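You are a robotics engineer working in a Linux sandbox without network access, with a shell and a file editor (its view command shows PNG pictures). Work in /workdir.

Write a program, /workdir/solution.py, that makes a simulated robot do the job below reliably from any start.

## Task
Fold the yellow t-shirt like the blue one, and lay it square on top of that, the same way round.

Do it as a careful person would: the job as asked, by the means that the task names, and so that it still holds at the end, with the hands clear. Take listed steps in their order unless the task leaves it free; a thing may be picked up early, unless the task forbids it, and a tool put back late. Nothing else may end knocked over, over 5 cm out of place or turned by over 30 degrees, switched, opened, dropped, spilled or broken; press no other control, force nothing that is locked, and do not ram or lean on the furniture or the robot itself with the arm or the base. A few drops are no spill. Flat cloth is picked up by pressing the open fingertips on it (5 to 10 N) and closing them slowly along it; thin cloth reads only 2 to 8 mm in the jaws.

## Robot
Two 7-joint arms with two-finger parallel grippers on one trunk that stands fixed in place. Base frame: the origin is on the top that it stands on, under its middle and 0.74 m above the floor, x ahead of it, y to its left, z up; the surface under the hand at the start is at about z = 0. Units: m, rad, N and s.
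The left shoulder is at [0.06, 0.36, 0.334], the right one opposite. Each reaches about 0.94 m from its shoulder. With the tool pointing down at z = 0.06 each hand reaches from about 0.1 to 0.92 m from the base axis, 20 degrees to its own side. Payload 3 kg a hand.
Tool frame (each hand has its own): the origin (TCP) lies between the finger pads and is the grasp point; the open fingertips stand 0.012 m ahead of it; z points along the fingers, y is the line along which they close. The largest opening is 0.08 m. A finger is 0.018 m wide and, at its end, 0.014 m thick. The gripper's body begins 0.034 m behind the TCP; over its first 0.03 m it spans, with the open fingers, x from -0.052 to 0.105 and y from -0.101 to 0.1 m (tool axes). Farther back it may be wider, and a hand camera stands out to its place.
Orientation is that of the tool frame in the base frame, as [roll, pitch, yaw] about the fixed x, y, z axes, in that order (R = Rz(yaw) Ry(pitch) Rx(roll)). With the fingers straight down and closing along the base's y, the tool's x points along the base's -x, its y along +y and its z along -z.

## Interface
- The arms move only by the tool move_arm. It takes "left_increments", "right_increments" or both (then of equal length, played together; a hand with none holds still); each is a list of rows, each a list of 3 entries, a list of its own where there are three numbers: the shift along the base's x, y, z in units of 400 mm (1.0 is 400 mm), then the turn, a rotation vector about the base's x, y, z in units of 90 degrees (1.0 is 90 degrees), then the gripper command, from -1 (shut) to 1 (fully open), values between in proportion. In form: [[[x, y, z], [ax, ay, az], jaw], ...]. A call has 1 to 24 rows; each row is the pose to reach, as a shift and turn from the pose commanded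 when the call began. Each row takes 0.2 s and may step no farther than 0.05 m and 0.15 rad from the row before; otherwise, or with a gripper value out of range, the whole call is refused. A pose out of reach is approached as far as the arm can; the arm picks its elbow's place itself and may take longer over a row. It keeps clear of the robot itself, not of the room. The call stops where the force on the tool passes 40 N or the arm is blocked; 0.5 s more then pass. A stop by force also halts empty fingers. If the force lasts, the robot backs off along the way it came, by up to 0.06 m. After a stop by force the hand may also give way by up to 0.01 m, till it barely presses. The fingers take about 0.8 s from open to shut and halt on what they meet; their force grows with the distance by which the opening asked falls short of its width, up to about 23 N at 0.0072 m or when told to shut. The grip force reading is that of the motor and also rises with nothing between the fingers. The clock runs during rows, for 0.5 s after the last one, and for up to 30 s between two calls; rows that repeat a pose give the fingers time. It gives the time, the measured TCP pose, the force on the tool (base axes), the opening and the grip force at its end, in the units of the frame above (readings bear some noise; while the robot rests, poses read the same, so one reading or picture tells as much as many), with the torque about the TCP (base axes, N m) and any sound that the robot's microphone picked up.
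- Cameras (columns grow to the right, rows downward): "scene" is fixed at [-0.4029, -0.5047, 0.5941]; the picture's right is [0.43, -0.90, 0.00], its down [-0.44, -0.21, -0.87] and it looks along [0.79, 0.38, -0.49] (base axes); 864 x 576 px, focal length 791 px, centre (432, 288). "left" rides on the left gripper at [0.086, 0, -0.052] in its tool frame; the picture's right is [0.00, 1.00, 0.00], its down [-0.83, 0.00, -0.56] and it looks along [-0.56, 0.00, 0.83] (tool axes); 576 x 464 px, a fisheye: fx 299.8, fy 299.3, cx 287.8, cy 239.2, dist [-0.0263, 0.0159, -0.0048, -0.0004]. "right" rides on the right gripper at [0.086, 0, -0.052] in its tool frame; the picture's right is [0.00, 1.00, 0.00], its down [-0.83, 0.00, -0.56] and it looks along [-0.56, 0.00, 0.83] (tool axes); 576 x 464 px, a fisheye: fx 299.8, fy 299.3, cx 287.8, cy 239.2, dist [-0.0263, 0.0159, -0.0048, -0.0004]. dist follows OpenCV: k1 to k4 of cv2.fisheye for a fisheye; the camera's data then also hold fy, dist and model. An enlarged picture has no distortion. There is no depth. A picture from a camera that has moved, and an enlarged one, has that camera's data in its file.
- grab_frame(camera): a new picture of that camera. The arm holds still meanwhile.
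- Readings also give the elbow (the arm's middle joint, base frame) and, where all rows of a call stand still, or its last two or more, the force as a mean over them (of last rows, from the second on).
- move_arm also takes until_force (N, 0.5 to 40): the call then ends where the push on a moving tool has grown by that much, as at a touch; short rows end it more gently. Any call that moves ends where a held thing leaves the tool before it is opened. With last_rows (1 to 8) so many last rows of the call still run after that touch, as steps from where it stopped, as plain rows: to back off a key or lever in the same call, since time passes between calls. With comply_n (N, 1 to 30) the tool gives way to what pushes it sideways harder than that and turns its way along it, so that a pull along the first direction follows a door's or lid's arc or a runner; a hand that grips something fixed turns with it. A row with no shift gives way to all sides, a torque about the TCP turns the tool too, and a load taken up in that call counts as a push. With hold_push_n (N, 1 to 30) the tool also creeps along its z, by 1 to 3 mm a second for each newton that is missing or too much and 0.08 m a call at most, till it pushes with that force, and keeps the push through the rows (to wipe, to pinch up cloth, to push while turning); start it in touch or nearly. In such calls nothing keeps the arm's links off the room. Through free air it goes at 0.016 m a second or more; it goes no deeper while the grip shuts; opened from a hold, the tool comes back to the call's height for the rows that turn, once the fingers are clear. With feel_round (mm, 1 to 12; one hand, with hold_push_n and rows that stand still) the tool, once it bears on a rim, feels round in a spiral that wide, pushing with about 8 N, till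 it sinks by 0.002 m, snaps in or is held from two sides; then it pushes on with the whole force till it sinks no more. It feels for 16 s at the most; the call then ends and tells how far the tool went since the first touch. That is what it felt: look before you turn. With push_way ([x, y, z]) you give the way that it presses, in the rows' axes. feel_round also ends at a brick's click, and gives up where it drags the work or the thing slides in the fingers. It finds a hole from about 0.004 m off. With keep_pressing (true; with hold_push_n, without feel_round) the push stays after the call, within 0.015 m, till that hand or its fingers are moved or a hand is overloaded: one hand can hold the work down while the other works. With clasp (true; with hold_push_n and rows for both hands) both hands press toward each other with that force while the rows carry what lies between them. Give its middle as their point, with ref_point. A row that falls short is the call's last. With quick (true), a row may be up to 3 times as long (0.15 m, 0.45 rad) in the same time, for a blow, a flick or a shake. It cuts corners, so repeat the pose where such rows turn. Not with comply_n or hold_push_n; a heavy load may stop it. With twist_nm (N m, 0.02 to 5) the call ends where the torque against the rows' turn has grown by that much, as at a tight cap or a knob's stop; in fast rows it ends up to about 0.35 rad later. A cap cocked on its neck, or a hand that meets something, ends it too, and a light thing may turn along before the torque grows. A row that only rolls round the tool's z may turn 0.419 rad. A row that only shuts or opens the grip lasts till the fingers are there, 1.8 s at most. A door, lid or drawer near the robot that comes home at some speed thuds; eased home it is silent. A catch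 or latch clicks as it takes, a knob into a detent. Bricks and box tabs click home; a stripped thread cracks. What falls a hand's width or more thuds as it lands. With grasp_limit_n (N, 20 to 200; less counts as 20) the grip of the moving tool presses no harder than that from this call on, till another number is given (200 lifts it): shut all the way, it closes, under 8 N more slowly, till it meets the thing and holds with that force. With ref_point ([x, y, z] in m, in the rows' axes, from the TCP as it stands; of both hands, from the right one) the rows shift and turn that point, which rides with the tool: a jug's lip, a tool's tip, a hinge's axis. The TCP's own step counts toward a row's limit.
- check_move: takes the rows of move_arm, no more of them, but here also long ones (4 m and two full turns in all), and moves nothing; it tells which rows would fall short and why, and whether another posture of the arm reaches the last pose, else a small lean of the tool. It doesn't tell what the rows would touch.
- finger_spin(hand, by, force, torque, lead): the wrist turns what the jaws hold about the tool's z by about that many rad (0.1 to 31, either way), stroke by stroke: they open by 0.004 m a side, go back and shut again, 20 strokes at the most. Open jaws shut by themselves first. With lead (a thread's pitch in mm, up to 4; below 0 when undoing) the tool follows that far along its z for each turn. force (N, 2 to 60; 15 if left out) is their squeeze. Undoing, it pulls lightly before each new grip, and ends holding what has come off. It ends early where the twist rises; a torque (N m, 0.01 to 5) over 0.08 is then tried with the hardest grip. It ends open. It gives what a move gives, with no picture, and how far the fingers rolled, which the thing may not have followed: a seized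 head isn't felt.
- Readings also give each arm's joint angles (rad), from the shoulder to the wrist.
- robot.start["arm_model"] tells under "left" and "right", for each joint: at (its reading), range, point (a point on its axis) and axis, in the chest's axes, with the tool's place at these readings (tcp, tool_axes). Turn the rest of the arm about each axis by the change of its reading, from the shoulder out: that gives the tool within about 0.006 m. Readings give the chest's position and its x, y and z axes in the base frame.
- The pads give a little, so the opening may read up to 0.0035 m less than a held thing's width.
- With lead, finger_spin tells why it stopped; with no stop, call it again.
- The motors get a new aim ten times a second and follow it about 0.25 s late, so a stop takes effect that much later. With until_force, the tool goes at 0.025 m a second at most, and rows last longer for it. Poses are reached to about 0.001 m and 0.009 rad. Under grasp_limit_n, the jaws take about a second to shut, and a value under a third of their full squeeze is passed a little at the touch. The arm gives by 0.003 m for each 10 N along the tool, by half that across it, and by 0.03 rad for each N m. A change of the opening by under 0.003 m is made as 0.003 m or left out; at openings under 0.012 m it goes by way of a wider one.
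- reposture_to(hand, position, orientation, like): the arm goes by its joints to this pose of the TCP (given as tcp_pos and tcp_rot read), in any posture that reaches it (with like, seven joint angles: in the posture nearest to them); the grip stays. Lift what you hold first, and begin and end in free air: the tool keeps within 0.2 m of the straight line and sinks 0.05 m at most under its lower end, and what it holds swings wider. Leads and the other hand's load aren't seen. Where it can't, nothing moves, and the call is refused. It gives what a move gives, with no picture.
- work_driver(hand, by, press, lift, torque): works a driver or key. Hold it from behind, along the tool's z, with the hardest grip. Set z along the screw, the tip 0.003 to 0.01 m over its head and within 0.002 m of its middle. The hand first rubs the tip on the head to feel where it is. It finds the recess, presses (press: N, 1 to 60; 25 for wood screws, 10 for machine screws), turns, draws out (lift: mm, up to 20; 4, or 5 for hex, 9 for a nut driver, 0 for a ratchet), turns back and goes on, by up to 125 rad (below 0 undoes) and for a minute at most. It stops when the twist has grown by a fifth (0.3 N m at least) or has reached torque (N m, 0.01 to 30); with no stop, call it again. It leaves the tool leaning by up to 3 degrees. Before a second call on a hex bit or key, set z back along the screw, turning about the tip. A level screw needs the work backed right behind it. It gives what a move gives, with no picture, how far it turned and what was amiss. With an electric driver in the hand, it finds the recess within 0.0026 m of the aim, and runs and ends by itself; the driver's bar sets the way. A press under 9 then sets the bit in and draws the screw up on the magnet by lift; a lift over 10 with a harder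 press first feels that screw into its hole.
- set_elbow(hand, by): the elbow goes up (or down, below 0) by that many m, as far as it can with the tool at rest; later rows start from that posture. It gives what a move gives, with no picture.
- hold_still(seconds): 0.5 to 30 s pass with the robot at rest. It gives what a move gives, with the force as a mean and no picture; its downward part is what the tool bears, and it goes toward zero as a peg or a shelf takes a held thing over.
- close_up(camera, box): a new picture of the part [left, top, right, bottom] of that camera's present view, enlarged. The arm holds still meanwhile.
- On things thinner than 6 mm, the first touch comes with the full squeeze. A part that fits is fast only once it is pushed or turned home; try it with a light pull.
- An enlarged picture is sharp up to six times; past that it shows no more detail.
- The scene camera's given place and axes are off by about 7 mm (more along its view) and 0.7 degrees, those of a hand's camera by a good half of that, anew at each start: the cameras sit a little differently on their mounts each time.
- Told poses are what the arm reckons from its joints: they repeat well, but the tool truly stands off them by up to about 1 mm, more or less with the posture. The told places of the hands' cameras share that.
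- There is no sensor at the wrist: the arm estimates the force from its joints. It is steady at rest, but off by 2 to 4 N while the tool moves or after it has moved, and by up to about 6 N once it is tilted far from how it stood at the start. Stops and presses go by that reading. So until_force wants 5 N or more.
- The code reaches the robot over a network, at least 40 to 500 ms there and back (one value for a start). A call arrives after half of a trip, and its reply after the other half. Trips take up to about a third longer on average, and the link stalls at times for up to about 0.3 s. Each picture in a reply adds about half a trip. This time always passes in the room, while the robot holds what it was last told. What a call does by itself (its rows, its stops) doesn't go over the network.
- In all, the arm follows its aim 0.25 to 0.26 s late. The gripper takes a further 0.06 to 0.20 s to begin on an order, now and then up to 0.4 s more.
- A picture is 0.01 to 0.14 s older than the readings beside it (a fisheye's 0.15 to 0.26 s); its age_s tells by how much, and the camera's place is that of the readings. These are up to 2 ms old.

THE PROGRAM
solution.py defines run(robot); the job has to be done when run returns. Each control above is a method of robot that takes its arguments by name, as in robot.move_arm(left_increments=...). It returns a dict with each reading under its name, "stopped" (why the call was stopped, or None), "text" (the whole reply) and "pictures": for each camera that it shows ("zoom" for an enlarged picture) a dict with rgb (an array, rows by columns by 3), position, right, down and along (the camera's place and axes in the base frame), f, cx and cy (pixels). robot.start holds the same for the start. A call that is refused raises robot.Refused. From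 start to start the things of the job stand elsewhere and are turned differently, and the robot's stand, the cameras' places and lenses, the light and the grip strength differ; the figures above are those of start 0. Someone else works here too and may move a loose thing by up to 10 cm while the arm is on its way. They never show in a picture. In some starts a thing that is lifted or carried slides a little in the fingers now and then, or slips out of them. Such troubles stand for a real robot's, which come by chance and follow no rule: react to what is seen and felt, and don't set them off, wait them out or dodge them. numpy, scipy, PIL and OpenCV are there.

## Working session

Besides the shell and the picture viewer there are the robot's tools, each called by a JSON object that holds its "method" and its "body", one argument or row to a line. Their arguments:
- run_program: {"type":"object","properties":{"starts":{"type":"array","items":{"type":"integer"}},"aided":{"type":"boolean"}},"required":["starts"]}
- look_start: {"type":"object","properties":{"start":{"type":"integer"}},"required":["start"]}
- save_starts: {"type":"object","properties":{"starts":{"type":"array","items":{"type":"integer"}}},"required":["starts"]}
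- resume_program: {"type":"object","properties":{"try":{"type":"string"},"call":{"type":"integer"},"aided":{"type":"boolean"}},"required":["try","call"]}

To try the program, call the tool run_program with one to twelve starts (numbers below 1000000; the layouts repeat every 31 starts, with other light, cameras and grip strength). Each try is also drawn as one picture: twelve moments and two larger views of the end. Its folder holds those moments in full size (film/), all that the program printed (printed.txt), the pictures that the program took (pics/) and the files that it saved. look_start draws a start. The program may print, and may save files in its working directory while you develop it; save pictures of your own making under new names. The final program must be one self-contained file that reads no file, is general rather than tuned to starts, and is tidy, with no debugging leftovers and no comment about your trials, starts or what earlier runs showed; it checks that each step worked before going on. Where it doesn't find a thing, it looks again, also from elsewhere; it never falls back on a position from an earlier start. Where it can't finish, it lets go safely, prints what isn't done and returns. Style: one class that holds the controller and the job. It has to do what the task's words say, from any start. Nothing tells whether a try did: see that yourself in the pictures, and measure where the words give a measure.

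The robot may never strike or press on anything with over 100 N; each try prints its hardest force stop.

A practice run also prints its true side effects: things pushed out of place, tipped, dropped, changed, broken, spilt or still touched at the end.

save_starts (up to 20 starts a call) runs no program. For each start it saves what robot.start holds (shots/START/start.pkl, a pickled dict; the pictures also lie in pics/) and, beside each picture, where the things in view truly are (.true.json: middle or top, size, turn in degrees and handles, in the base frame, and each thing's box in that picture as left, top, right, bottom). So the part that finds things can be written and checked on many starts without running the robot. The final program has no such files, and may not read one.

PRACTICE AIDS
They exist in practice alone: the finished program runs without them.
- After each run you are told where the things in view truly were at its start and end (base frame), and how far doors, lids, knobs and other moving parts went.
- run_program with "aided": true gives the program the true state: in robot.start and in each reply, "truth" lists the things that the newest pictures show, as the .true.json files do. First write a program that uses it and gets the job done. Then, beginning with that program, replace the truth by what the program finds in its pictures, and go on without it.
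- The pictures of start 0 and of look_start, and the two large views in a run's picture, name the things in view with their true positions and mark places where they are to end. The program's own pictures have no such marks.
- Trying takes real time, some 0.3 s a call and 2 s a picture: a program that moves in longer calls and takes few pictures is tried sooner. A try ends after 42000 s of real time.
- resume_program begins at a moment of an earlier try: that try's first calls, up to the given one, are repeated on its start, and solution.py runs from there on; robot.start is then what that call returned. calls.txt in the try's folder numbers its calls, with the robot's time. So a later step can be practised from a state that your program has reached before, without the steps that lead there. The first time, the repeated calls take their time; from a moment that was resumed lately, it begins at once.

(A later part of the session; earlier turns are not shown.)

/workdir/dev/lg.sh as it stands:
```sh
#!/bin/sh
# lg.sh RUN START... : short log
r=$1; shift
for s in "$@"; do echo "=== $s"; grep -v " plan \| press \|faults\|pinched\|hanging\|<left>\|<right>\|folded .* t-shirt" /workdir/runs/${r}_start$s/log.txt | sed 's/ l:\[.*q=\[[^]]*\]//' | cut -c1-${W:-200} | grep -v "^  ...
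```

```bash
cd /workdir; W=190 dev/lg.sh 028 5 8 22 13 11 12; cat tmp/bg/carry_all.txt tmp/bg/carry_n1.txt
```

```text
=== 5
   2.8     4 survey table=[ 0.508 -0.728  0.682] walls=[-0.217  1.    -0.748  0.702] pile=[0.305 0.241 2.989 0.203 0.169] shirt=[ 0.295 -0.062]
  29.4   144 state length=0.5
  50.3   306 state length=0.5
  75.9   490 STOP stopped in row 6 (left hand): the held thing left the tool; the commanded pose is now the measured one
  75.9   490 state span=0.521
  75.9   490 state TROUBLE shake_out the shirt slipped from the fingers
  90.0   570 survey table=[ 0.51  -0.73   0.674] walls=[-0.215  1.    -0.75   0.694] pile=[0.311 0.237 2.992 0.203 0.169] shirt=[ 0.39  -0.025]
 116.5   706 state length=0.434
 139.8   879 state length=0.5
 168.0  1047 STOP stopped in row 6 (left hand): the force on the tool changed by as much as was asked; the commanded pose now lies on the row's line, as far a
 168.0  1047 state span=0.518
 182.2  1127 survey table=[ 0.51  -0.728  0.676] walls=[-0.215  1.    -0.748  0.696] pile=[0.311 0.238 2.993 0.203 0.169] shirt=[ 0.328 -0.31 ]
 184.6  1131 slanting shape=[ 0.359  0.184  0.076 -0.233  0.089  1.099 -0.092  0.282] error=0.011 neck=-1.0 crosswise=False
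 210.0  1242 state length=0.44
 228.4  1393 STOP stopped in row 2 (left hand): the force on the tool changed by as much as was asked; the commanded pose now lies on the row's line, as far a
 228.4  1393 state span=0.433
 232.0  1423 state length=0.476
 256.4  1615 STOP stopped in row 3 (left hand): the force on the tool changed by as much as was asked; the commanded pose now lies on the row's line, as far a
 256.4  1615 state span=0.446
 260.7  1642 state length=0.5
 281.1  1766 STOP stopped in row 4 (left hand): the force on the tool changed by as much as was asked; the commanded pose now lies on the row's line, as far a
 281.1  1766 state span=0.469
 296.6  1837 survey table=[ 0.512 -0.726  0.676] walls=[-0.213  1.    -0.746  0.696] pile=[0.311 0.237 2.994 0.203 0.169] shirt=[ 0.363 -0.36 ]
 296.6  1840 slanting shape=[ 0.377  0.134  0.109 -0.257 -0.288  1.152 -0.192  0.314] error=0.011 neck=1.0 crosswise=True
 325.5  1962 state length=0.476
 349.0  2100 STOP stopped in row 4 (left hand): the force on the tool changed by as much as was asked; the commanded pose now lies on the row's line, as far a
 349.0  2100 state span=0.472
 367.5  2169 survey table=[ 0.512 -0.728  0.676] walls=[-0.213  1.    -0.748  0.696] pile=[0.312 0.237 2.992 0.203 0.169] shirt=[ 0.331 -0.331]
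 367.5  2172 slanting shape=[ 0.412  0.175  0.039 -0.139  0.142  1.104 -0.013  0.277] error=0.008 neck=1.0 crosswise=True
 380.1  2208 STOP stopped in row 1 (right hand): the force on the tool passed its limit at 49 N (the readings are from after the stop); the commanded pose is 
 388.2  2256 state length=0.46
 407.6  2376 STOP stopped in row 2 (left hand): the force on the tool changed by as much as was asked; the commanded pose now lies on the row's line, as far a
 407.6  2376 state span=0.424
 411.9  2404 state length=0.5
 434.6  2534 STOP stopped in row 6 (left hand): the force on the tool changed by as much as was asked; the commanded pose now lies on the row's line, as far a
 434.6  2534 state span=0.507
 451.1  2605 survey table=[ 0.51  -0.726  0.676] walls=[-0.215  1.    -0.746  0.696] pile=[0.313 0.237 2.991 0.203 0.169] shirt=[ 0.287 -0.29 ]
 453.4  2608 slanting shape=[ 0.396  0.228  0.044 -0.101 -0.542  0.877  0.34   0.282] error=0.02 neck=1.0 crosswise=True
 475.7  2688 state length=0.426
 499.4  2837 state length=0.5
 526.7  2995 state span=0.53
 540.6  3051 survey table=[ 0.514 -0.728  0.678] walls=[-0.211  1.    -0.748  0.698] pile=[0.313 0.24  2.997 0.202 0.168] shirt=[ 0.361 -0.315]
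 540.6  3054 slanting shape=[ 0.444  0.155  0.082 -0.203 -0.346  1.096 -0.077  0.278] error=0.011 neck=1.0 crosswise=True
 562.2  3127 state length=0.412
 581.0  3236 state length=0.5
 605.4  3385 STOP stopped in row 5 (left hand): the force on the tool changed by as much as was asked; the commanded pose now lies on the row's line, as far a
 605.4  3385 state span=0.493
 619.9  3436 survey table=[ 0.512 -0.728  0.676] walls=[-0.213  1.    -0.748  0.696] pile=[0.313 0.237 2.992 0.202 0.169] shirt=[ 0.343 -0.347]
 619.9  3439 slanting shape=[ 0.419  0.18   0.055 -0.161 -0.031  0.99   0.073  0.279] error=0.006 neck=-1.0 crosswise=False
 638.3  3477 STOP stopped in row 3 (right hand): the force on the tool passed its limit at 52 N (the readings are from after the stop); the commanded pose is 
 650.2  3561 state span=0.393
 664.1  3625 lie shape=[ 0.017  0.103  0.161 -0.019  0.435  0.334  0.066  1.363] error=0.03 front=0.288
 664.1  3625 state TROUBLE fold_side the shirt does not come to lie flat
 664.1  3625 enough
=== 8
   3.2     4 survey table=[ 0.51  -0.832  0.578] walls=[-0.215  1.    -0.852  0.598] pile=[ 0.261  0.115 -2.915  0.201  0.169] shirt=[ 0.23  -0.124]
  23.7   111 state length=0.378
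  41.9   284 state length=0.5
  65.3   438 state span=0.529
  77.1   502 survey table=[ 0.512 -0.83   0.574] walls=[-0.213  1.    -0.85   0.594] pile=[ 0.261  0.114 -2.917  0.2    0.169] shirt=[ 0.348 -0.318]
  77.1   505 slanting shape=[ 0.432  0.134  0.077 -0.227 -0.279  1.065  0.052  0.281] error=0.007 neck=-1.0 crosswise=False
 106.4   616 state span=0.393
 120.8   672 lie shape=[0.083 0.157 0.152 0.119 0.416 0.435 0.127 0.601] error=0.004 front=0.32
 147.2   771 state span=0.395
 159.3   817 lie shape=[0.086 0.093 0.16  0.152 0.425 0.443 0.024 0.615] error=0.003 front=0.785
 185.6   920 state span=0.393
 197.6   978 lie shape=[0.092 0.107 0.154 0.127 0.43  0.442 0.024 0.734] error=0.002 front=0.31
 217.2  1039 fold cuff=[ 0.55  -0.503] tip=[ 0.468 -0.522]
 240.7  1132 strip box=[ 0.296 -0.375 -1.673  0.424  0.16 ] over=0.007
 240.7  1132 past past=0.003
 240.7  1132 half landing=[ 0.271 -0.578] radius=0.196
 264.3  1211 hem shift=[-0.012  0.009] spans=[0.125 0.122]
 264.3  1213 hem shift=[-0.017  0.011] spans=[0.133 0.122]
 283.3  1313 survey table=[ 0.512 -0.832  0.574] walls=[-0.213  1.    -0.852  0.594] pile=[ 0.263  0.113 -2.917  0.201  0.169] shirt=[ 0.293 -0.161]
 291.1  1321 packet box=[ 0.294 -0.165 -1.683  0.204  0.167] over=0.008 fill=0.999
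 291.1  1321 carry hang=0.18 turn=1.924 gaps=[0.036 0.045]
 341.1  1486 folding off=[0. 0.] pile=[ 0.26   0.11  -2.901  0.203  0.169] end=[-1.258 -0.049 -0.622  1.71  -0.344  0.395]
 349.2  1581 <scene> cross 0.003 [[0.152, 0.073, 0.079], [0.119, 0.208, 0.11], [0.142, 0.122, 0.123], [0.102, 0.144, 0.158]] neck [0.119, 0.102, 0.081] open 0.1 top 0.298 rect [[0.189, 0.046
 349.2  1581 state film
 370.2  1699 packet box=[ 0.263  0.132 -2.893  0.216  0.186] over=0.021 fill=1.008
 370.2  1699 state TROUBLE check the shirt is not folded neatly
 370.2  1699 enough
=== 22
   2.9     4 survey table=[ 0.506 -0.828  0.578] walls=[-0.219  1.    -0.848  0.598] pile=[0.278 0.234 3.037 0.204 0.171] shirt=[ 0.261 -0.123]
  31.1   149 state length=0.356
  50.3   325 state length=0.476
  76.7   508 STOP stopped in row 6 (left hand): the force on the tool changed by as much as was asked; the commanded pose now lies on the row's line, as far a
  76.7   508 state span=0.507
  92.5   582 survey table=[ 0.508 -0.83   0.576] walls=[-0.217  1.    -0.85   0.596] pile=[0.28  0.232 3.035 0.205 0.171] shirt=[ 0.317 -0.347]
  92.5   584 slanting shape=[ 0.412  0.172  0.061 -0.185  0.123  1.059  0.034  0.28 ] error=0.004 neck=-1.0 crosswise=False
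 125.4   733 STOP stopped in row 6 (left hand): the force on the tool changed by as much as was asked; the commanded pose now lies on the row's line, as far a
 125.4   733 state span=0.386
 137.9   795 lie shape=[0.084 0.151 0.153 0.127 0.409 0.434 0.095 0.739] error=0.004 front=0.3
 165.5   893 state span=0.394
 177.5   950 lie shape=[0.085 0.075 0.158 0.165 0.429 0.436 0.054 0.795] error=0.002 front=0.731
 204.7  1088 state span=0.394
 216.9  1145 lie shape=[0.088 0.102 0.15  0.134 0.43  0.435 0.006 0.87 ] error=0.002 front=0.311
 237.2  1204 fold cuff=[ 0.54  -0.506] tip=[ 0.468 -0.514]
 264.2  1299 strip box=[ 0.299 -0.376 -1.684  0.42   0.165] over=0.006
 264.2  1299 past past=0.003
 264.2  1299 half landing=[ 0.274 -0.576] radius=0.194
 285.0  1361 hem shift=[0.014 0.022] spans=[0.137 0.131]
 285.0  1363 hem shift=[0.01  0.018] spans=[0.137 0.131]
 301.0  1413 survey table=[ 0.508 -0.83   0.576] walls=[-0.217  1.    -0.85   0.596] pile=[0.281 0.232 3.037 0.205 0.171] shirt=[ 0.334 -0.127]
 306.9  1419 packet box=[ 0.335 -0.13  -1.645  0.202  0.176] over=0.006 fill=1.016
 306.9  1419 carry hang=0.179 turn=1.545 gaps=[0.036 0.036]
 347.8  1518 folding off=[0. 0.] pile=[0.28  0.232 3.042 0.206 0.171] end=[ 1.873  0.07   0.779  1.393 -0.224  0.329]
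 356.0  1610 <scene> cross 0.003 [[0.15, 0.215, 0.074], [0.174, 0.304, 0.088], [0.145, 0.217, 0.161], [0.144, 0.303, 0.161]] neck [0.126, 0.265, 0.079] open 0.09 top 0.289 rect [[0.204, 0.31
 356.0  1610 state film
 370.7  1695 packet box=[0.279 0.242 3.093 0.213 0.18 ] over=0.008 fill=1.009
 374.4  1698 side bands=[18. 18. 21. 24.]
 379.7  1701 side bands=[0. 0. 0. 0.]
 379.7  1701 check front=0.234 offset=[-0.016  0.011] bare=0.488 shift=[-0.002 -0.01 ] turn=0.051 sides=0.047
 379.7  1701 state TROUBLE check the collar does not show in the middle
 379.7  1701 enough
=== 13
   2.6     4 survey table=[ 0.664 -0.718  0.676] walls=[-0.2    0.664 -0.738  0.696] pile=[ 0.301 -0.221 -0.131  0.203  0.169] shirt=[0.218 0.058]
  26.4   147 state length=0.35
  45.3   350 state length=0.478
  73.3   571 state span=0.529
  88.6   637 survey table=[ 0.664 -0.718  0.674] walls=[-0.2    0.664 -0.738  0.694] pile=[ 0.302 -0.22  -0.133  0.202  0.169] shirt=[0.4   0.269]
  93.3   642 slanting shape=[ 0.444  0.169  0.098 -0.238 -0.096  1.068 -0.014  0.28 ] error=0.008 neck=-1.0 crosswise=True
 124.3   753 state length=0.414
 144.8   882 state length=0.494
 171.4  1072 STOP stopped in row 4 (right hand): the force on the tool changed by as much as was asked; the commanded pose now lies on the row's line, as far 
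 171.4  1072 state span=0.474
 190.3  1151 survey table=[ 0.664 -0.718  0.674] walls=[-0.2    0.664 -0.738  0.694] pile=[ 0.302 -0.221 -0.128  0.203  0.169] shirt=[0.384 0.302]
 195.1  1156 slanting shape=[ 0.424  0.165  0.046 -0.109 -0.1    0.866 -0.178  0.257] error=0.013 neck=1.0 crosswise=False
 217.5  1235 state length=0.43
 239.6  1387 STOP stopped in row 2 (right hand): the force on the tool changed by as much as was asked; the commanded pose now lies on the row's line, as far 
 239.6  1387 state span=0.426
 246.2  1434 state length=0.46
 265.8  1578 STOP stopped in row 2 (right hand): the force on the tool changed by as much as was asked; the commanded pose now lies on the row's line, as far 
 265.8  1578 state span=0.415
 270.0  1606 state length=0.5
 298.0  1763 STOP stopped in row 5 (right hand): the force on the tool changed by as much as was asked; the commanded pose now lies on the row's line, as far 
 298.0  1763 state span=0.483
 314.4  1816 survey table=[ 0.664 -0.718  0.674] walls=[-0.2    0.664 -0.738  0.694] pile=[ 0.302 -0.221 -0.13   0.203  0.169] shirt=[0.365 0.293]
 316.9  1819 slanting shape=[ 0.426  0.161  0.048 -0.163 -0.269  1.03  -0.207  0.303] error=0.007 neck=1.0 crosswise=False
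 345.4  1929 state span=0.394
 357.9  1983 lie shape=[ 0.078  0.14   0.159  0.147  0.399  0.411 -0.221  0.379] error=0.004 front=0.387
 390.7  2108 state span=0.396
 403.2  2156 lie shape=[0.049 0.097 0.137 0.144 0.418 0.425 0.172 0.354] error=0.007 front=0.28
 432.8  2274 state span=0.394
 445.5  2330 lie shape=[ 0.121  0.033  0.157  0.189  0.43   0.369 -0.16   1.385] error=0.006 front=0.398
 475.8  2427 state span=0.394
 489.3  2475 lie shape=[ 0.063  0.091  0.127  0.152  0.427  0.418 -0.112  1.003] error=0.006 front=0.723
 518.5  2573 state span=0.394
 531.0  2628 lie shape=[ 0.096  0.056  0.137  0.196  0.431  0.384 -0.061  1.232] error=0.005 front=0.207
 555.7  2712 state span=0.392
 568.7  2774 lie shape=[ 0.102  0.06   0.131  0.181  0.426  0.383 -0.066  1.118] error=0.005 front=0.853
 598.8  2887 state span=0.394
 606.5  2933 state TROUBLE fold_side the shirt does not come to lie flat
 606.5  2933 enough
=== 11
   3.2     4 survey table=[ 0.654 -0.912  0.486] walls=[-0.2    0.654 -0.932  0.506] pile=[ 0.294 -0.458 -0.541  0.2    0.166] shirt=[ 0.138 -0.135]
  32.1   175 state length=0.308
  52.6   355 state length=0.5
  76.6   529 STOP stopped in row 6 (left hand): the force on the tool changed by as much as was asked; the commanded pose now lies on the row's line, as far a
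  76.6   529 state span=0.515
  88.8   588 survey table=[ 0.654 -0.912  0.484] walls=[-0.2    0.654 -0.932  0.504] pile=[ 0.294 -0.458 -0.538  0.2    0.166] shirt=[0.425 0.079]
  92.2   591 slanting shape=[ 0.38   0.166  0.093 -0.258 -0.147  1.112 -0.097  0.312] error=0.011 neck=1.0 crosswise=False
 109.8   673 state length=0.466
 137.1   825 STOP stopped in row 5 (right hand): the force on the tool changed by as much as was asked; the commanded pose now lies on the row's line, as far 
 137.1   825 state span=0.481
 148.7   889 survey table=[ 0.654 -0.912  0.484] walls=[-0.2    0.654 -0.932  0.504] pile=[ 0.294 -0.459 -0.539  0.2    0.167] shirt=[ 0.398 -0.103]
 152.2   893 slanting shape=[ 0.362  0.15   0.064 -0.232  0.02   1.094 -0.006  0.283] error=0.01 neck=1.0 crosswise=False
 177.9  1016 state length=0.474
 204.3  1175 STOP stopped in row 4 (right hand): the force on the tool changed by as much as was asked; the commanded pose now lies on the row's line, as far 
 204.3  1175 state span=0.476
 216.6  1239 survey table=[ 0.652 -0.912  0.484] walls=[-0.2    0.652 -0.932  0.504] pile=[ 0.294 -0.459 -0.535  0.2    0.166] shirt=[0.394 0.091]
 219.5  1243 slanting shape=[ 0.417  0.194  0.067 -0.111 -0.16   1.063 -0.217  0.282] error=0.014 neck=1.0 crosswise=False
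 244.9  1340 state length=0.482
 270.0  1480 STOP stopped in row 6 (left hand): the force on the tool changed by as much as was asked; the commanded pose now lies on the row's line, as far a
 270.0  1480 state span=0.526
 281.8  1551 survey table=[ 0.652 -0.912  0.484] walls=[-0.2    0.652 -0.932  0.504] pile=[ 0.294 -0.459 -0.537  0.2    0.166] shirt=[0.353 0.074]
 285.3  1556 slanting shape=[ 0.434  0.212  0.011 -0.094 -0.278  1.075  0.326  0.301] error=0.015 neck=1.0 crosswise=False
 306.0  1655 state length=0.498
 326.9  1762 STOP stopped in row 5 (left hand): the force on the tool changed by as much as was asked; the commanded pose now lies on the row's line, as far a
 326.9  1762 state span=0.487
 340.8  1819 survey table=[ 0.652 -0.912  0.484] walls=[-0.2    0.652 -0.932  0.504] pile=[ 0.294 -0.458 -0.537  0.2    0.166] shirt=[ 0.397 -0.038]
 345.0  1824 slanting shape=[ 0.43   0.16   0.05  -0.123  0.134  1.125  0.005  0.275] error=0.007 neck=1.0 crosswise=False
 375.2  1941 state span=0.395
 388.4  2002 lie shape=[0.08  0.154 0.148 0.112 0.412 0.439 0.008 0.96 ] error=0.004 front=0.746
 416.1  2105 state span=0.394
 428.3  2155 lie shape=[ 0.091  0.067  0.162  0.181  0.433  0.43  -0.007  0.78 ] error=0.003 front=0.128
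 428.3  2156 fold cuff=[0.599 0.123] tip=[0.582 0.128]
 459.4  2262 strip box=[0.35  0.034 1.589 0.424 0.167] over=0.005
 459.4  2262 past past=0.011
 459.4  2262 half landing=[0.347 0.239] radius=0.194
 503.1  2364 hem shift=[ 0.001 -0.007] spans=[0.132 0.125]
 503.1  2367 hem shift=[ 0.001 -0.014] spans=[0.132 0.125]
 522.4  2418 survey table=[ 0.654 -0.912  0.484] walls=[-0.2    0.654 -0.932  0.504] pile=[ 0.294 -0.458 -0.537  0.2    0.166] shirt=[0.353 0.153]
 529.8  2424 packet box=[0.352 0.158 1.606 0.209 0.171] over=0.006 fill=1.016
 529.8  2424 carry hang=0.186 turn=0.998 gaps=[0.036 0.036]
 578.9  2557 folding off=[0. 0.] pile=[ 0.295 -0.461 -0.537  0.202  0.168] end=[-2.182 -0.378  0.28   1.308 -0.632  0.442]
 588.7  2661 <scene> cross 0.005 [[0.434, -0.459, 0.087], [0.374, -0.559, 0.086], [0.444, -0.502, 0.164], [0.382, -0.568, 0.185]] neck [0.441, -0.527, 0.091] open 0.09 top 0.299 rect [[0.332
 588.7  2661 state film
 612.0  2811 packet box=[ 0.257 -0.451 -0.651  0.194  0.166] over=0.014 fill=1.025
 612.0  2811 state TROUBLE check the shirt is not folded neatly
 612.0  2811 enough
=== 12
   3.2     4 survey table=[ 0.658 -0.924  0.482] walls=[-0.2    0.658 -0.944  0.502] pile=[ 0.317 -0.505  0.553  0.205  0.169] shirt=[ 0.178 -0.15 ]
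  24.6   132 state length=0.382
  44.6   303 state length=0.5
  73.1   482 STOP stopped in row 6 (right hand): the force on the tool changed by as much as was asked; the commanded pose now lies on the row's line, as far 
  73.1   482 state span=0.521
  85.6   552 survey table=[ 0.66  -0.924  0.48 ] walls=[-0.2    0.66  -0.944  0.5  ] pile=[ 0.317 -0.505  0.552  0.205  0.169] shirt=[ 0.389 -0.093]
  88.7   556 slanting shape=[ 0.426  0.199 -0.009 -0.104 -0.18   1.119  0.253  0.278] error=0.013 neck=1.0 crosswise=False
 115.4   680 state length=0.476
 137.2   823 STOP stopped in row 3 (left hand): the force on the tool changed by as much as was asked; the commanded pose now lies on the row's line, as far a
 137.2   823 state span=0.451
 143.1   864 state length=0.468
 165.1  1030 STOP stopped in row 3 (right hand): the force on the tool changed by as much as was asked; the commanded pose now lies on the row's line, as far 
 165.1  1030 state span=0.444
 171.0  1074 state length=0.476
 200.1  1236 STOP stopped in row 4 (right hand): the force on the tool changed by as much as was asked; the commanded pose now lies on the row's line, as far 
 200.1  1236 state span=0.465
 204.2  1263 state length=0.5
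 233.6  1448 STOP stopped in row 6 (left hand): the force on the tool changed by as much as was asked; the commanded pose now lies on the row's line, as far a
 233.6  1448 state span=0.502
 247.0  1514 survey table=[ 0.658 -0.924  0.48 ] walls=[-0.2    0.658 -0.944  0.5  ] pile=[ 0.317 -0.505  0.554  0.205  0.169] shirt=[0.411 0.072]
 252.1  1520 slanting shape=[ 0.435  0.192  0.045 -0.145  0.159  1.097 -0.027  0.286] error=0.008 neck=1.0 crosswise=False
 269.8  1569 STOP stopped in row 2 (right hand): the force on the tool passed its limit at 49 N (the readings are from after the stop); the commanded pose is 
 289.9  1689 state span=0.394
 302.4  1738 lie shape=[0.094 0.155 0.154 0.113 0.408 0.439 0.022 0.889] error=0.004 front=0.883
 329.5  1824 state span=0.393
 341.6  1875 lie shape=[0.088 0.079 0.155 0.176 0.43  0.437 0.008 0.946] error=0.003 front=0.113
 341.6  1875 fold cuff=[0.606 0.13 ] tip=[0.598 0.122]
 369.3  1957 strip box=[0.367 0.026 1.608 0.424 0.176] over=0.004
 369.3  1957 past past=0.009
 369.3  1957 half landing=[0.361 0.227] radius=0.192
 393.9  2032 hem shift=[-0.011  0.001] spans=[0.15 0.14]
 393.9  2034 hem shift=[ 0.003 -0.004] spans=[0.146 0.14 ]
 414.9  2116 survey table=[ 0.66  -0.924  0.48 ] walls=[-0.2    0.66  -0.944  0.5  ] pile=[ 0.317 -0.505  0.555  0.205  0.169] shirt=[0.364 0.149]
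 421.1  2122 packet box=[0.363 0.153 1.619 0.211 0.178] over=0.009 fill=1.018
 421.1  2122 carry hang=0.191 turn=2.076 gaps=[0.036 0.037]
 468.8  2239 folding off=[0. 0.] pile=[ 0.316 -0.506  0.553  0.205  0.169] end=[-1.543 -0.631 -0.399  2.013 -0.006 -0.363]
 477.6  2329 <scene> cross 0.003 [[0.382, -0.407, 0.098], [0.439, -0.465, 0.1], [0.418, -0.399, 0.16], [0.452, -0.481, 0.195]] neck [0.437, -0.419, 0.1] open 0.08 top 0.31 rect [[0.344, -0.4
 477.6  2329 state film
 483.3  2385 short ["left hand out of reach, approached as far as the arm can: row 6 (row 6: the arm would meet the robot's body; short by 0.017 m and 0.087 rad)"]
 483.3  2385 state TROUBLE stack a hand fell short of its way
 486.2  2416 short ["left hand out of reach, approached as far as the arm can: row 1 (row 1: the arm would meet the robot's body; short by 0.042 m and 0.087 rad)"]
 490.4  2443 short ['left hand out of reach, approached as far as the arm can: row 4 (row 4: the arm would meet the other arm; short by 0.022 m and 0.035 rad)']
 490.4  2443 state TROUBLE stack a hand fell short of its way
 498.2  2449 survey table=[ 0.662 -0.924  0.48 ] walls=[-0.2    0.662 -0.944  0.5  ] pile=[ 0.316 -0.506  0.553  0.205  0.169] shirt=[ 0.293 -0.545]
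 503.9  2454 packet box=[ 0.296 -0.525  2.172  0.192  0.219] over=0.017 fill=1.014
 503.9  2454 state TROUBLE stack the shirt is not folded neatly
 503.9  2454 enough
0 -1 NOWAY [(493.9, 0.084), (313.6, 0.075), (0.0, 0.0), (422.4, 0.073), (198.5, 0.053)]
1 -1 [0.28 0.13] l pick -0.51 yaw 0.16 tilt -0.73..+0.16 roll 0.63 r pick +0.19 yaw 0.20 tilt +0.19..+0.65 roll 0.40 [(14.1, 0.008)] 46s
2 -1 [0.3 0.3] l pick -0.41 yaw 0.19 tilt -1.06..-0.28 roll 0.42 r pick +0.62 yaw 0.37 tilt -0.07..+0.62 roll 0.70 [(15.6, 0.005)] 37s
3 -1 [0.34 0.12] l pick -0.49 yaw 0.17 tilt -0.59..+0.18 roll 0.49 r pick +0.15 yaw 0.14 tilt +0.15..+0.67 roll 0.36 [(11.9, 0.008)] 19s
4 -1 [0.3  0.25] l pick +0.73 yaw 0.37 tilt -0.06..+0.76 roll 1.04 r pick -0.10 yaw 0.10 tilt -0.74..-0.10 roll 0.39 [(15.2, 0.005)] 49s
5 -1 [0.31 0.24] l pick -0.42 yaw 0.19 tilt -0.70..-0.33 roll 0.71 r pick +0.58 yaw 0.35 tilt -0.03..+0.58 roll 0.29 [(12.7, 0.005)] 22s
6 1 [ 0.21 -0.15] l pick -0.32 yaw 0.40 tilt -0.56..+0.15 roll 0.20 r pick -0.17 yaw 0.75 tilt -0.18..+0.14 roll 1.21 [(29.2, 0.018), (23.8, 0.014)] 141s
7 -1 [0.33 0.23] l pick -0.44 yaw 0.16 tilt -0.62..+0.05 roll 0.64 r pick +0.53 yaw 0.27 tilt +0.32..+0.58 roll 0.34 [(11.6, 0.004)] 35s
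8 -1 [0.26 0.12] l pick -0.48 yaw 0.09 tilt -0.55..+0.25 roll 0.58 r pick +0.57 yaw 0.48 tilt +0.35..+0.74 roll 0.56 [(17.7, 0.008)] 62s
9 -1 [0.36 0.29] l pick -0.43 yaw 0.11 tilt -0.63..-0.28 roll 0.62 r pick +0.55 yaw 0.44 tilt -0.10..+0.55 roll 0.46 [(12.1, 0.004)] 30s
10 -1 NOWAY [(1586.9, 0.154), (1152.0, 0.148), (0.0, 0.0), (1324.1, 0.155), (1413.2, 0.153)]
11 -1 [ 0.29 -0.46] l pick -0.12 yaw 0.12 tilt -0.42..+0.14 roll 0.70 r pick -0.33 yaw 0.07 tilt -0.72..-0.33 roll 0.78 [(12.3, 0.005)] 15s
12 -1 [ 0.32 -0.51] l pick -0.14 yaw 0.50 tilt -0.87..-0.14 roll 0.69 r pick +0.46 yaw 0.12 tilt +0.21..+0.56 roll 0.26 [(15.1, 0.004)] 42s
13 1 [ 0.3  -0.22] l pick -0.20 yaw 0.12 tilt -0.43..+0.02 roll 0.50 r pick -0.30 yaw 0.17 tilt -0.36..+0.69 roll 0.72 [(9.9, 0.005)] 22s
14 1 [ 0.28 -0.24] l pick -0.49 yaw 0.39 tilt -0.74..-0.14 roll 0.42 r pick +0.12 yaw 0.16 tilt -0.72..+0.18 roll 1.12 [(25.9, 0.017)] 59s
15 -1 [0.29 0.21] l pick -0.40 yaw 0.12 tilt -0.47..+0.26 roll 0.68 r pick +0.04 yaw 0.23 tilt -0.55..+0.04 roll 0.81 [(11.0, 0.009)] 32s
16 -1 [0.32 0.32] l pick -0.44 yaw 0.15 tilt -0.77..-0.40 roll 0.96 r pick +0.59 yaw 0.31 tilt +0.05..+0.64 roll 0.67 [(15.2, 0.005)] 42s
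17 -1 [0.32 0.31] l pick -0.43 yaw 0.09 tilt -0.69..-0.25 roll 0.89 r pick +0.53 yaw 0.45 tilt -0.14..+0.53 roll 0.35 [(13.6, 0.003)] 31s
18 -1 [0.35 0.23] l pick -0.54 yaw 0.27 tilt -0.75..+0.44 roll 0.35 r pick +0.03 yaw 0.52 tilt -0.51..+0.03 roll 0.46 [(13.6, 0.007)] 31s
19 1 [ 0.19 -0.15] l pick -0.36 yaw 0.57 tilt -0.75..+0.16 roll 0.89 r pick -0.21 yaw 0.50 tilt -0.23..+0.92 roll 1.15 [(41.4, 0.022), (41.3, 0.019)] 130s
20 1 NOWAY [(128.8, 0.044), (210.7, 0.052), (0.0, 0.0), (135.2, 0.044), (229.4, 0.054)]
21 -1 [0.22 0.16] l pick -0.43 yaw 0.19 tilt -0.61..+0.48 roll 0.70 r pick +0.01 yaw 0.19 tilt -0.55..+0.01 roll 0.42 [(10.2, 0.007)] 13s
22 -1 [0.28 0.23] l pick -0.31 yaw 0.21 tilt -0.54..+0.07 roll 0.89 r pick -0.10 yaw 0.21 tilt -0.26..+0.05 roll 0.48 [(7.1, 0.005)] 10s
23 -1 [0.25 0.17] l pick -0.45 yaw 0.05 tilt -0.55..-0.10 roll 0.77 r pick +0.60 yaw 0.16 tilt +0.44..+0.62 roll 0.28 [(13.3, 0.006)] 27s
24 -1 [0.3  0.18] l pick -0.38 yaw 0.14 tilt -0.55..+0.40 roll 0.34 r pick -0.05 yaw 0.14 tilt -0.34..+0.16 roll 0.47 [(32.3, 0.022), (17.5, 0.018)] 143s
25 -1 [0.22 0.17] l pick -0.34 yaw 0.20 tilt -0.61..-0.27 roll 0.83 r pick +0.56 yaw 0.41 tilt +0.46..+0.77 roll 0.53 [(16.6, 0.006)] 55s
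26 1 [ 0.31 -0.33] l pick +0.03 yaw 0.33 tilt -0.73..+0.07 roll 0.32 r pick -0.34 yaw 0.19 tilt -0.69..+0.10 roll 0.61 [(10.3, 0.006)] 11s
27 -1 [0.28 0.18] l pick +0.72 yaw 0.21 tilt -0.10..+0.72 roll 0.88 r pick -0.05 yaw 0.04 tilt -0.59..-0.05 roll 0.51 [(13.0, 0.004)] 27s
28 -1 [ 0.28 -0.54] l pick -0.07 yaw 0.53 tilt -0.82..-0.07 roll 0.42 r pick +0.52 yaw 0.18 tilt +0.22..+0.57 roll 0.13 [(14.7, 0.006)] 44s
29 -1 [0.23 0.07] l pick -0.52 yaw 0.12 tilt -0.83..-0.19 roll 0.74 r pick +0.12 yaw 0.27 tilt +0.05..+0.45 roll 0.49 [(21.1, 0.015)] 67s
30 -1 [0.36 0.3 ] l pick -0.45 yaw 0.09 tilt -0.70..-0.36 roll 0.63 r pick +0.55 yaw 0.49 tilt -0.11..+0.55 roll 0.38 [(13.5, 0.004)] 32s
0 1 NOWAY [(618.3, 0.095), (448.6, 0.09), (27.4, 0.023)]
2 1 [0.3 0.3] l pick +0.15 yaw 0.76 tilt +0.09..+0.80 roll 1.11 r pick -0.31 yaw 0.20 tilt -0.59..+0.16 roll 1.12 [(32.5, 0.013), (32.8, 0.025)] 199s
10 1 NOWAY [(1517.6, 0.153), (1583.0, 0.179), (4.1, 0.008), (1368.1, 0.145), (1341.8, 0.156)]
11 1 [ 0.29 -0.46] l pick -0.41 yaw 0.24 tilt -0.57..-0.20 roll 0.53 r pick -0.01 yaw 0.07 tilt -0.48..+0.05 roll 0.84 [(15.0, 0.01)] 77s
12 1 [ 0.32 -0.51] l pick -0.22 yaw 0.52 tilt -0.84..-0.21 roll 0.65 r pick -0.29 yaw 0.35 tilt -0.60..+0.16 roll 0.42 [(14.3, 0.006)] 96s
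20 1 NOWAY [(128.8, 0.044), (210.7, 0.052), (0.0, 0.0), (135.2, 0.044), (229.4, 0.054)]
26 1 [ 0.31 -0.33] l pick +0.03 yaw 0.33 tilt -0.73..+0.07 roll 0.32 r pick -0.34 yaw 0.19 tilt -0.69..+0.10 roll 0.61 [(10.3, 0.006)] 13s
28 1 [ 0.28 -0.54] l pick -0.44 yaw 0.31 tilt -1.08..-0.38 roll 0.61 r pick -0.06 yaw 0.34 tilt -0.66..+0.19 roll 0.26 [(16.9, 0.007)] 75s
```

```bash
cd /workdir; cat dev/crop.py dev/m.py; for s in 22 8 11 12; do ls runs/028_start$s/*.png | xargs -n1 basename | tr '\n' ' '; echo; ls runs/028_start$s/pics/*.png | xargs -n1 basename | tail -22 | tr '\n' ' '; echo; done
```

```text
"""crop.py out cols 'run_start:index,index' ... : rectified crops of zoom pictures around the yellow shirt"""
import sys; sys.path[:0]=['/workdir/dev','/workdir']
import numpy as np, cv2, glob, vis, os
from solution import *
x=ShirtFolder.__new__(ShirtFolder); ims=[]; cols=int(sys.argv[2]); R=float(os.environ.get('R',.16)); N=int(os.environ.get('N',400))
for a in sys.argv[3:]:
    r,ks=a.split(':'); z=sorted(glob.glob(f"/workdir/runs/{r.replace('_','_start')}/pics/*zoom.png"))
    for k in map(int,ks.split(',')):
        p=vis.load(z[k]); m=x.yellow(x.top_view(p,.03)); c=MAP[m].mean(0) if m.any() else np.array([.3,0])
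        g=np.stack(np.meshgrid(c[0]+np.linspace(R,-R,N),c[1]+np.linspace(R,-R,N),indexing='ij'),2)
        im=np.ascontiguousarray(x.sample(p,np.dstack([g,np.full(g.shape[:2],0.03)]))[...,::-1])
        cv2.putText(im,f'{r} {os.path.basename(z[k])[:3]}',(4,16),0,.55,(255,0,255),1); ims.append(im)
ims+=[ims[0]*0]*(-len(ims)%cols)
cv2.imwrite(sys.argv[1],np.vstack([np.hstack(ims[i:i+cols]) for i in range(0,len(ims),cols)]))
import sys; sys.path.insert(0,'/workdir/dev')
from vis import *
# usage: m.py out cols width patterns...
out, cols, w = sys.argv[1], int(sys.argv[2]), int(sys.argv[3])
fs = [f for p in sys.argv[4:] for f in sorted(glob.glob(p)) if '/000_' not in f]
save(out, montage(fs, cols, w, [f.split('/')[1].split('_')[1][5:] + ' ' + os.path.basename(f)[:-4] for f in fs]))
film.png v01_tip.png v02_tip.png v03_slanting.png v04_lie.png v05_grips.png v06_lie.png v07_grips.png v08_lie.png v09_fold.png v10_strip.png v11_half.png v12_hem.png v13_hem.png v14_packet.png v15_carry.png v16_packet.png v17_side.png v18_side.png 
103_zoom.png 114_right.png 115_zoom.png 128_right.png 129_zoom.png 137_left.png 138_right.png 145_left.png 146_right.png 148_left.png 149_zoom.png 151_right.png 152_zoom.png 160_left.png 161_right.png 162_scene.png 168_left.png 169_zoom.png 171_right.png 175_left.png 177_left.png 178_right.png 
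film.png v01_tip.png v02_tip.png v03_slanting.png v04_lie.png v05_grips.png v06_lie.png v07_grips.png v08_lie.png v09_fold.png v10_strip.png v11_half.png v12_hem.png v13_hem.png v14_packet.png v15_carry.png v16_packet.png 
089_zoom.png 103_right.png 104_zoom.png 115_right.png 116_zoom.png 126_right.png 127_zoom.png 136_left.png 137_right.png 143_left.png 144_right.png 146_left.png 147_zoom.png 151_right.png 152_zoom.png 165_left.png 166_right.png 167_scene.png 175_left.png 176_zoom.png 178_left.png 179_right.png 
film.png v01_tip.png v02_tip.png v03_slanting.png v04_tip.png v05_slanting.png v06_tip.png v07_slanting.png v08_tip.png v09_slanting.png v10_tip.png v11_slanting.png v12_lie.png v13_grips.png v14_lie.png v15_fold.png v16_strip.png v17_half.png v18_hem.png v19_hem.png v20_packet.png v21_carry.png v22_packet.png 
176_zoom.png 190_left.png 191_zoom.png 204_left.png 205_zoom.png 217_left.png 218_zoom.png 227_left.png 228_right.png 235_left.png 236_right.png 238_right.png 239_zoom.png 242_left.png 243_zoom.png 256_left.png 257_right.png 258_scene.png 264_right.png 265_zoom.png 267_left.png 268_right.png 
film.png v01_tip.png v02_tip.png v03_slanting.png v04_tip.png v05_tip.png v06_tip.png v07_tip.png v08_slanting.png v09_lie.png v10_grips.png v11_lie.png v12_fold.png v13_strip.png v14_half.png v15_hem.png v16_hem.png v17_packet.png v18_carry.png v19_packet.png 
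168_zoom.png 179_left.png 180_zoom.png 190_left.png 191_right.png 198_left.png 199_right.png 201_right.png 202_zoom.png 204_left.png 205_zoom.png 214_left.png 215_right.png 216_scene.png 225_left.png 226_right.png 228_right.png 229_zoom.png 232_right.png 233_zoom.png 235_left.png 236_right.png 
```

```bash
cd /workdir; N=380 python dev/crop.py tmp/a.png 4 028_22:-2,-1 028_8:-2,-1 028_11:-2,-1 028_12:-3,-1; python dev/m.py tmp/b.png 4 400 'runs/028_start22/pics/16[0-2]*.png' 'runs/028_start22/pics/171*.png' 'runs/028_start8/pics/16[5-7]*.png' runs/028_start22/pics/175_left.png 'runs/028_start11/pics/25[6-8]*.png' 'runs/028_start8/pics/178_left.png'
```

```text
(no output)
```

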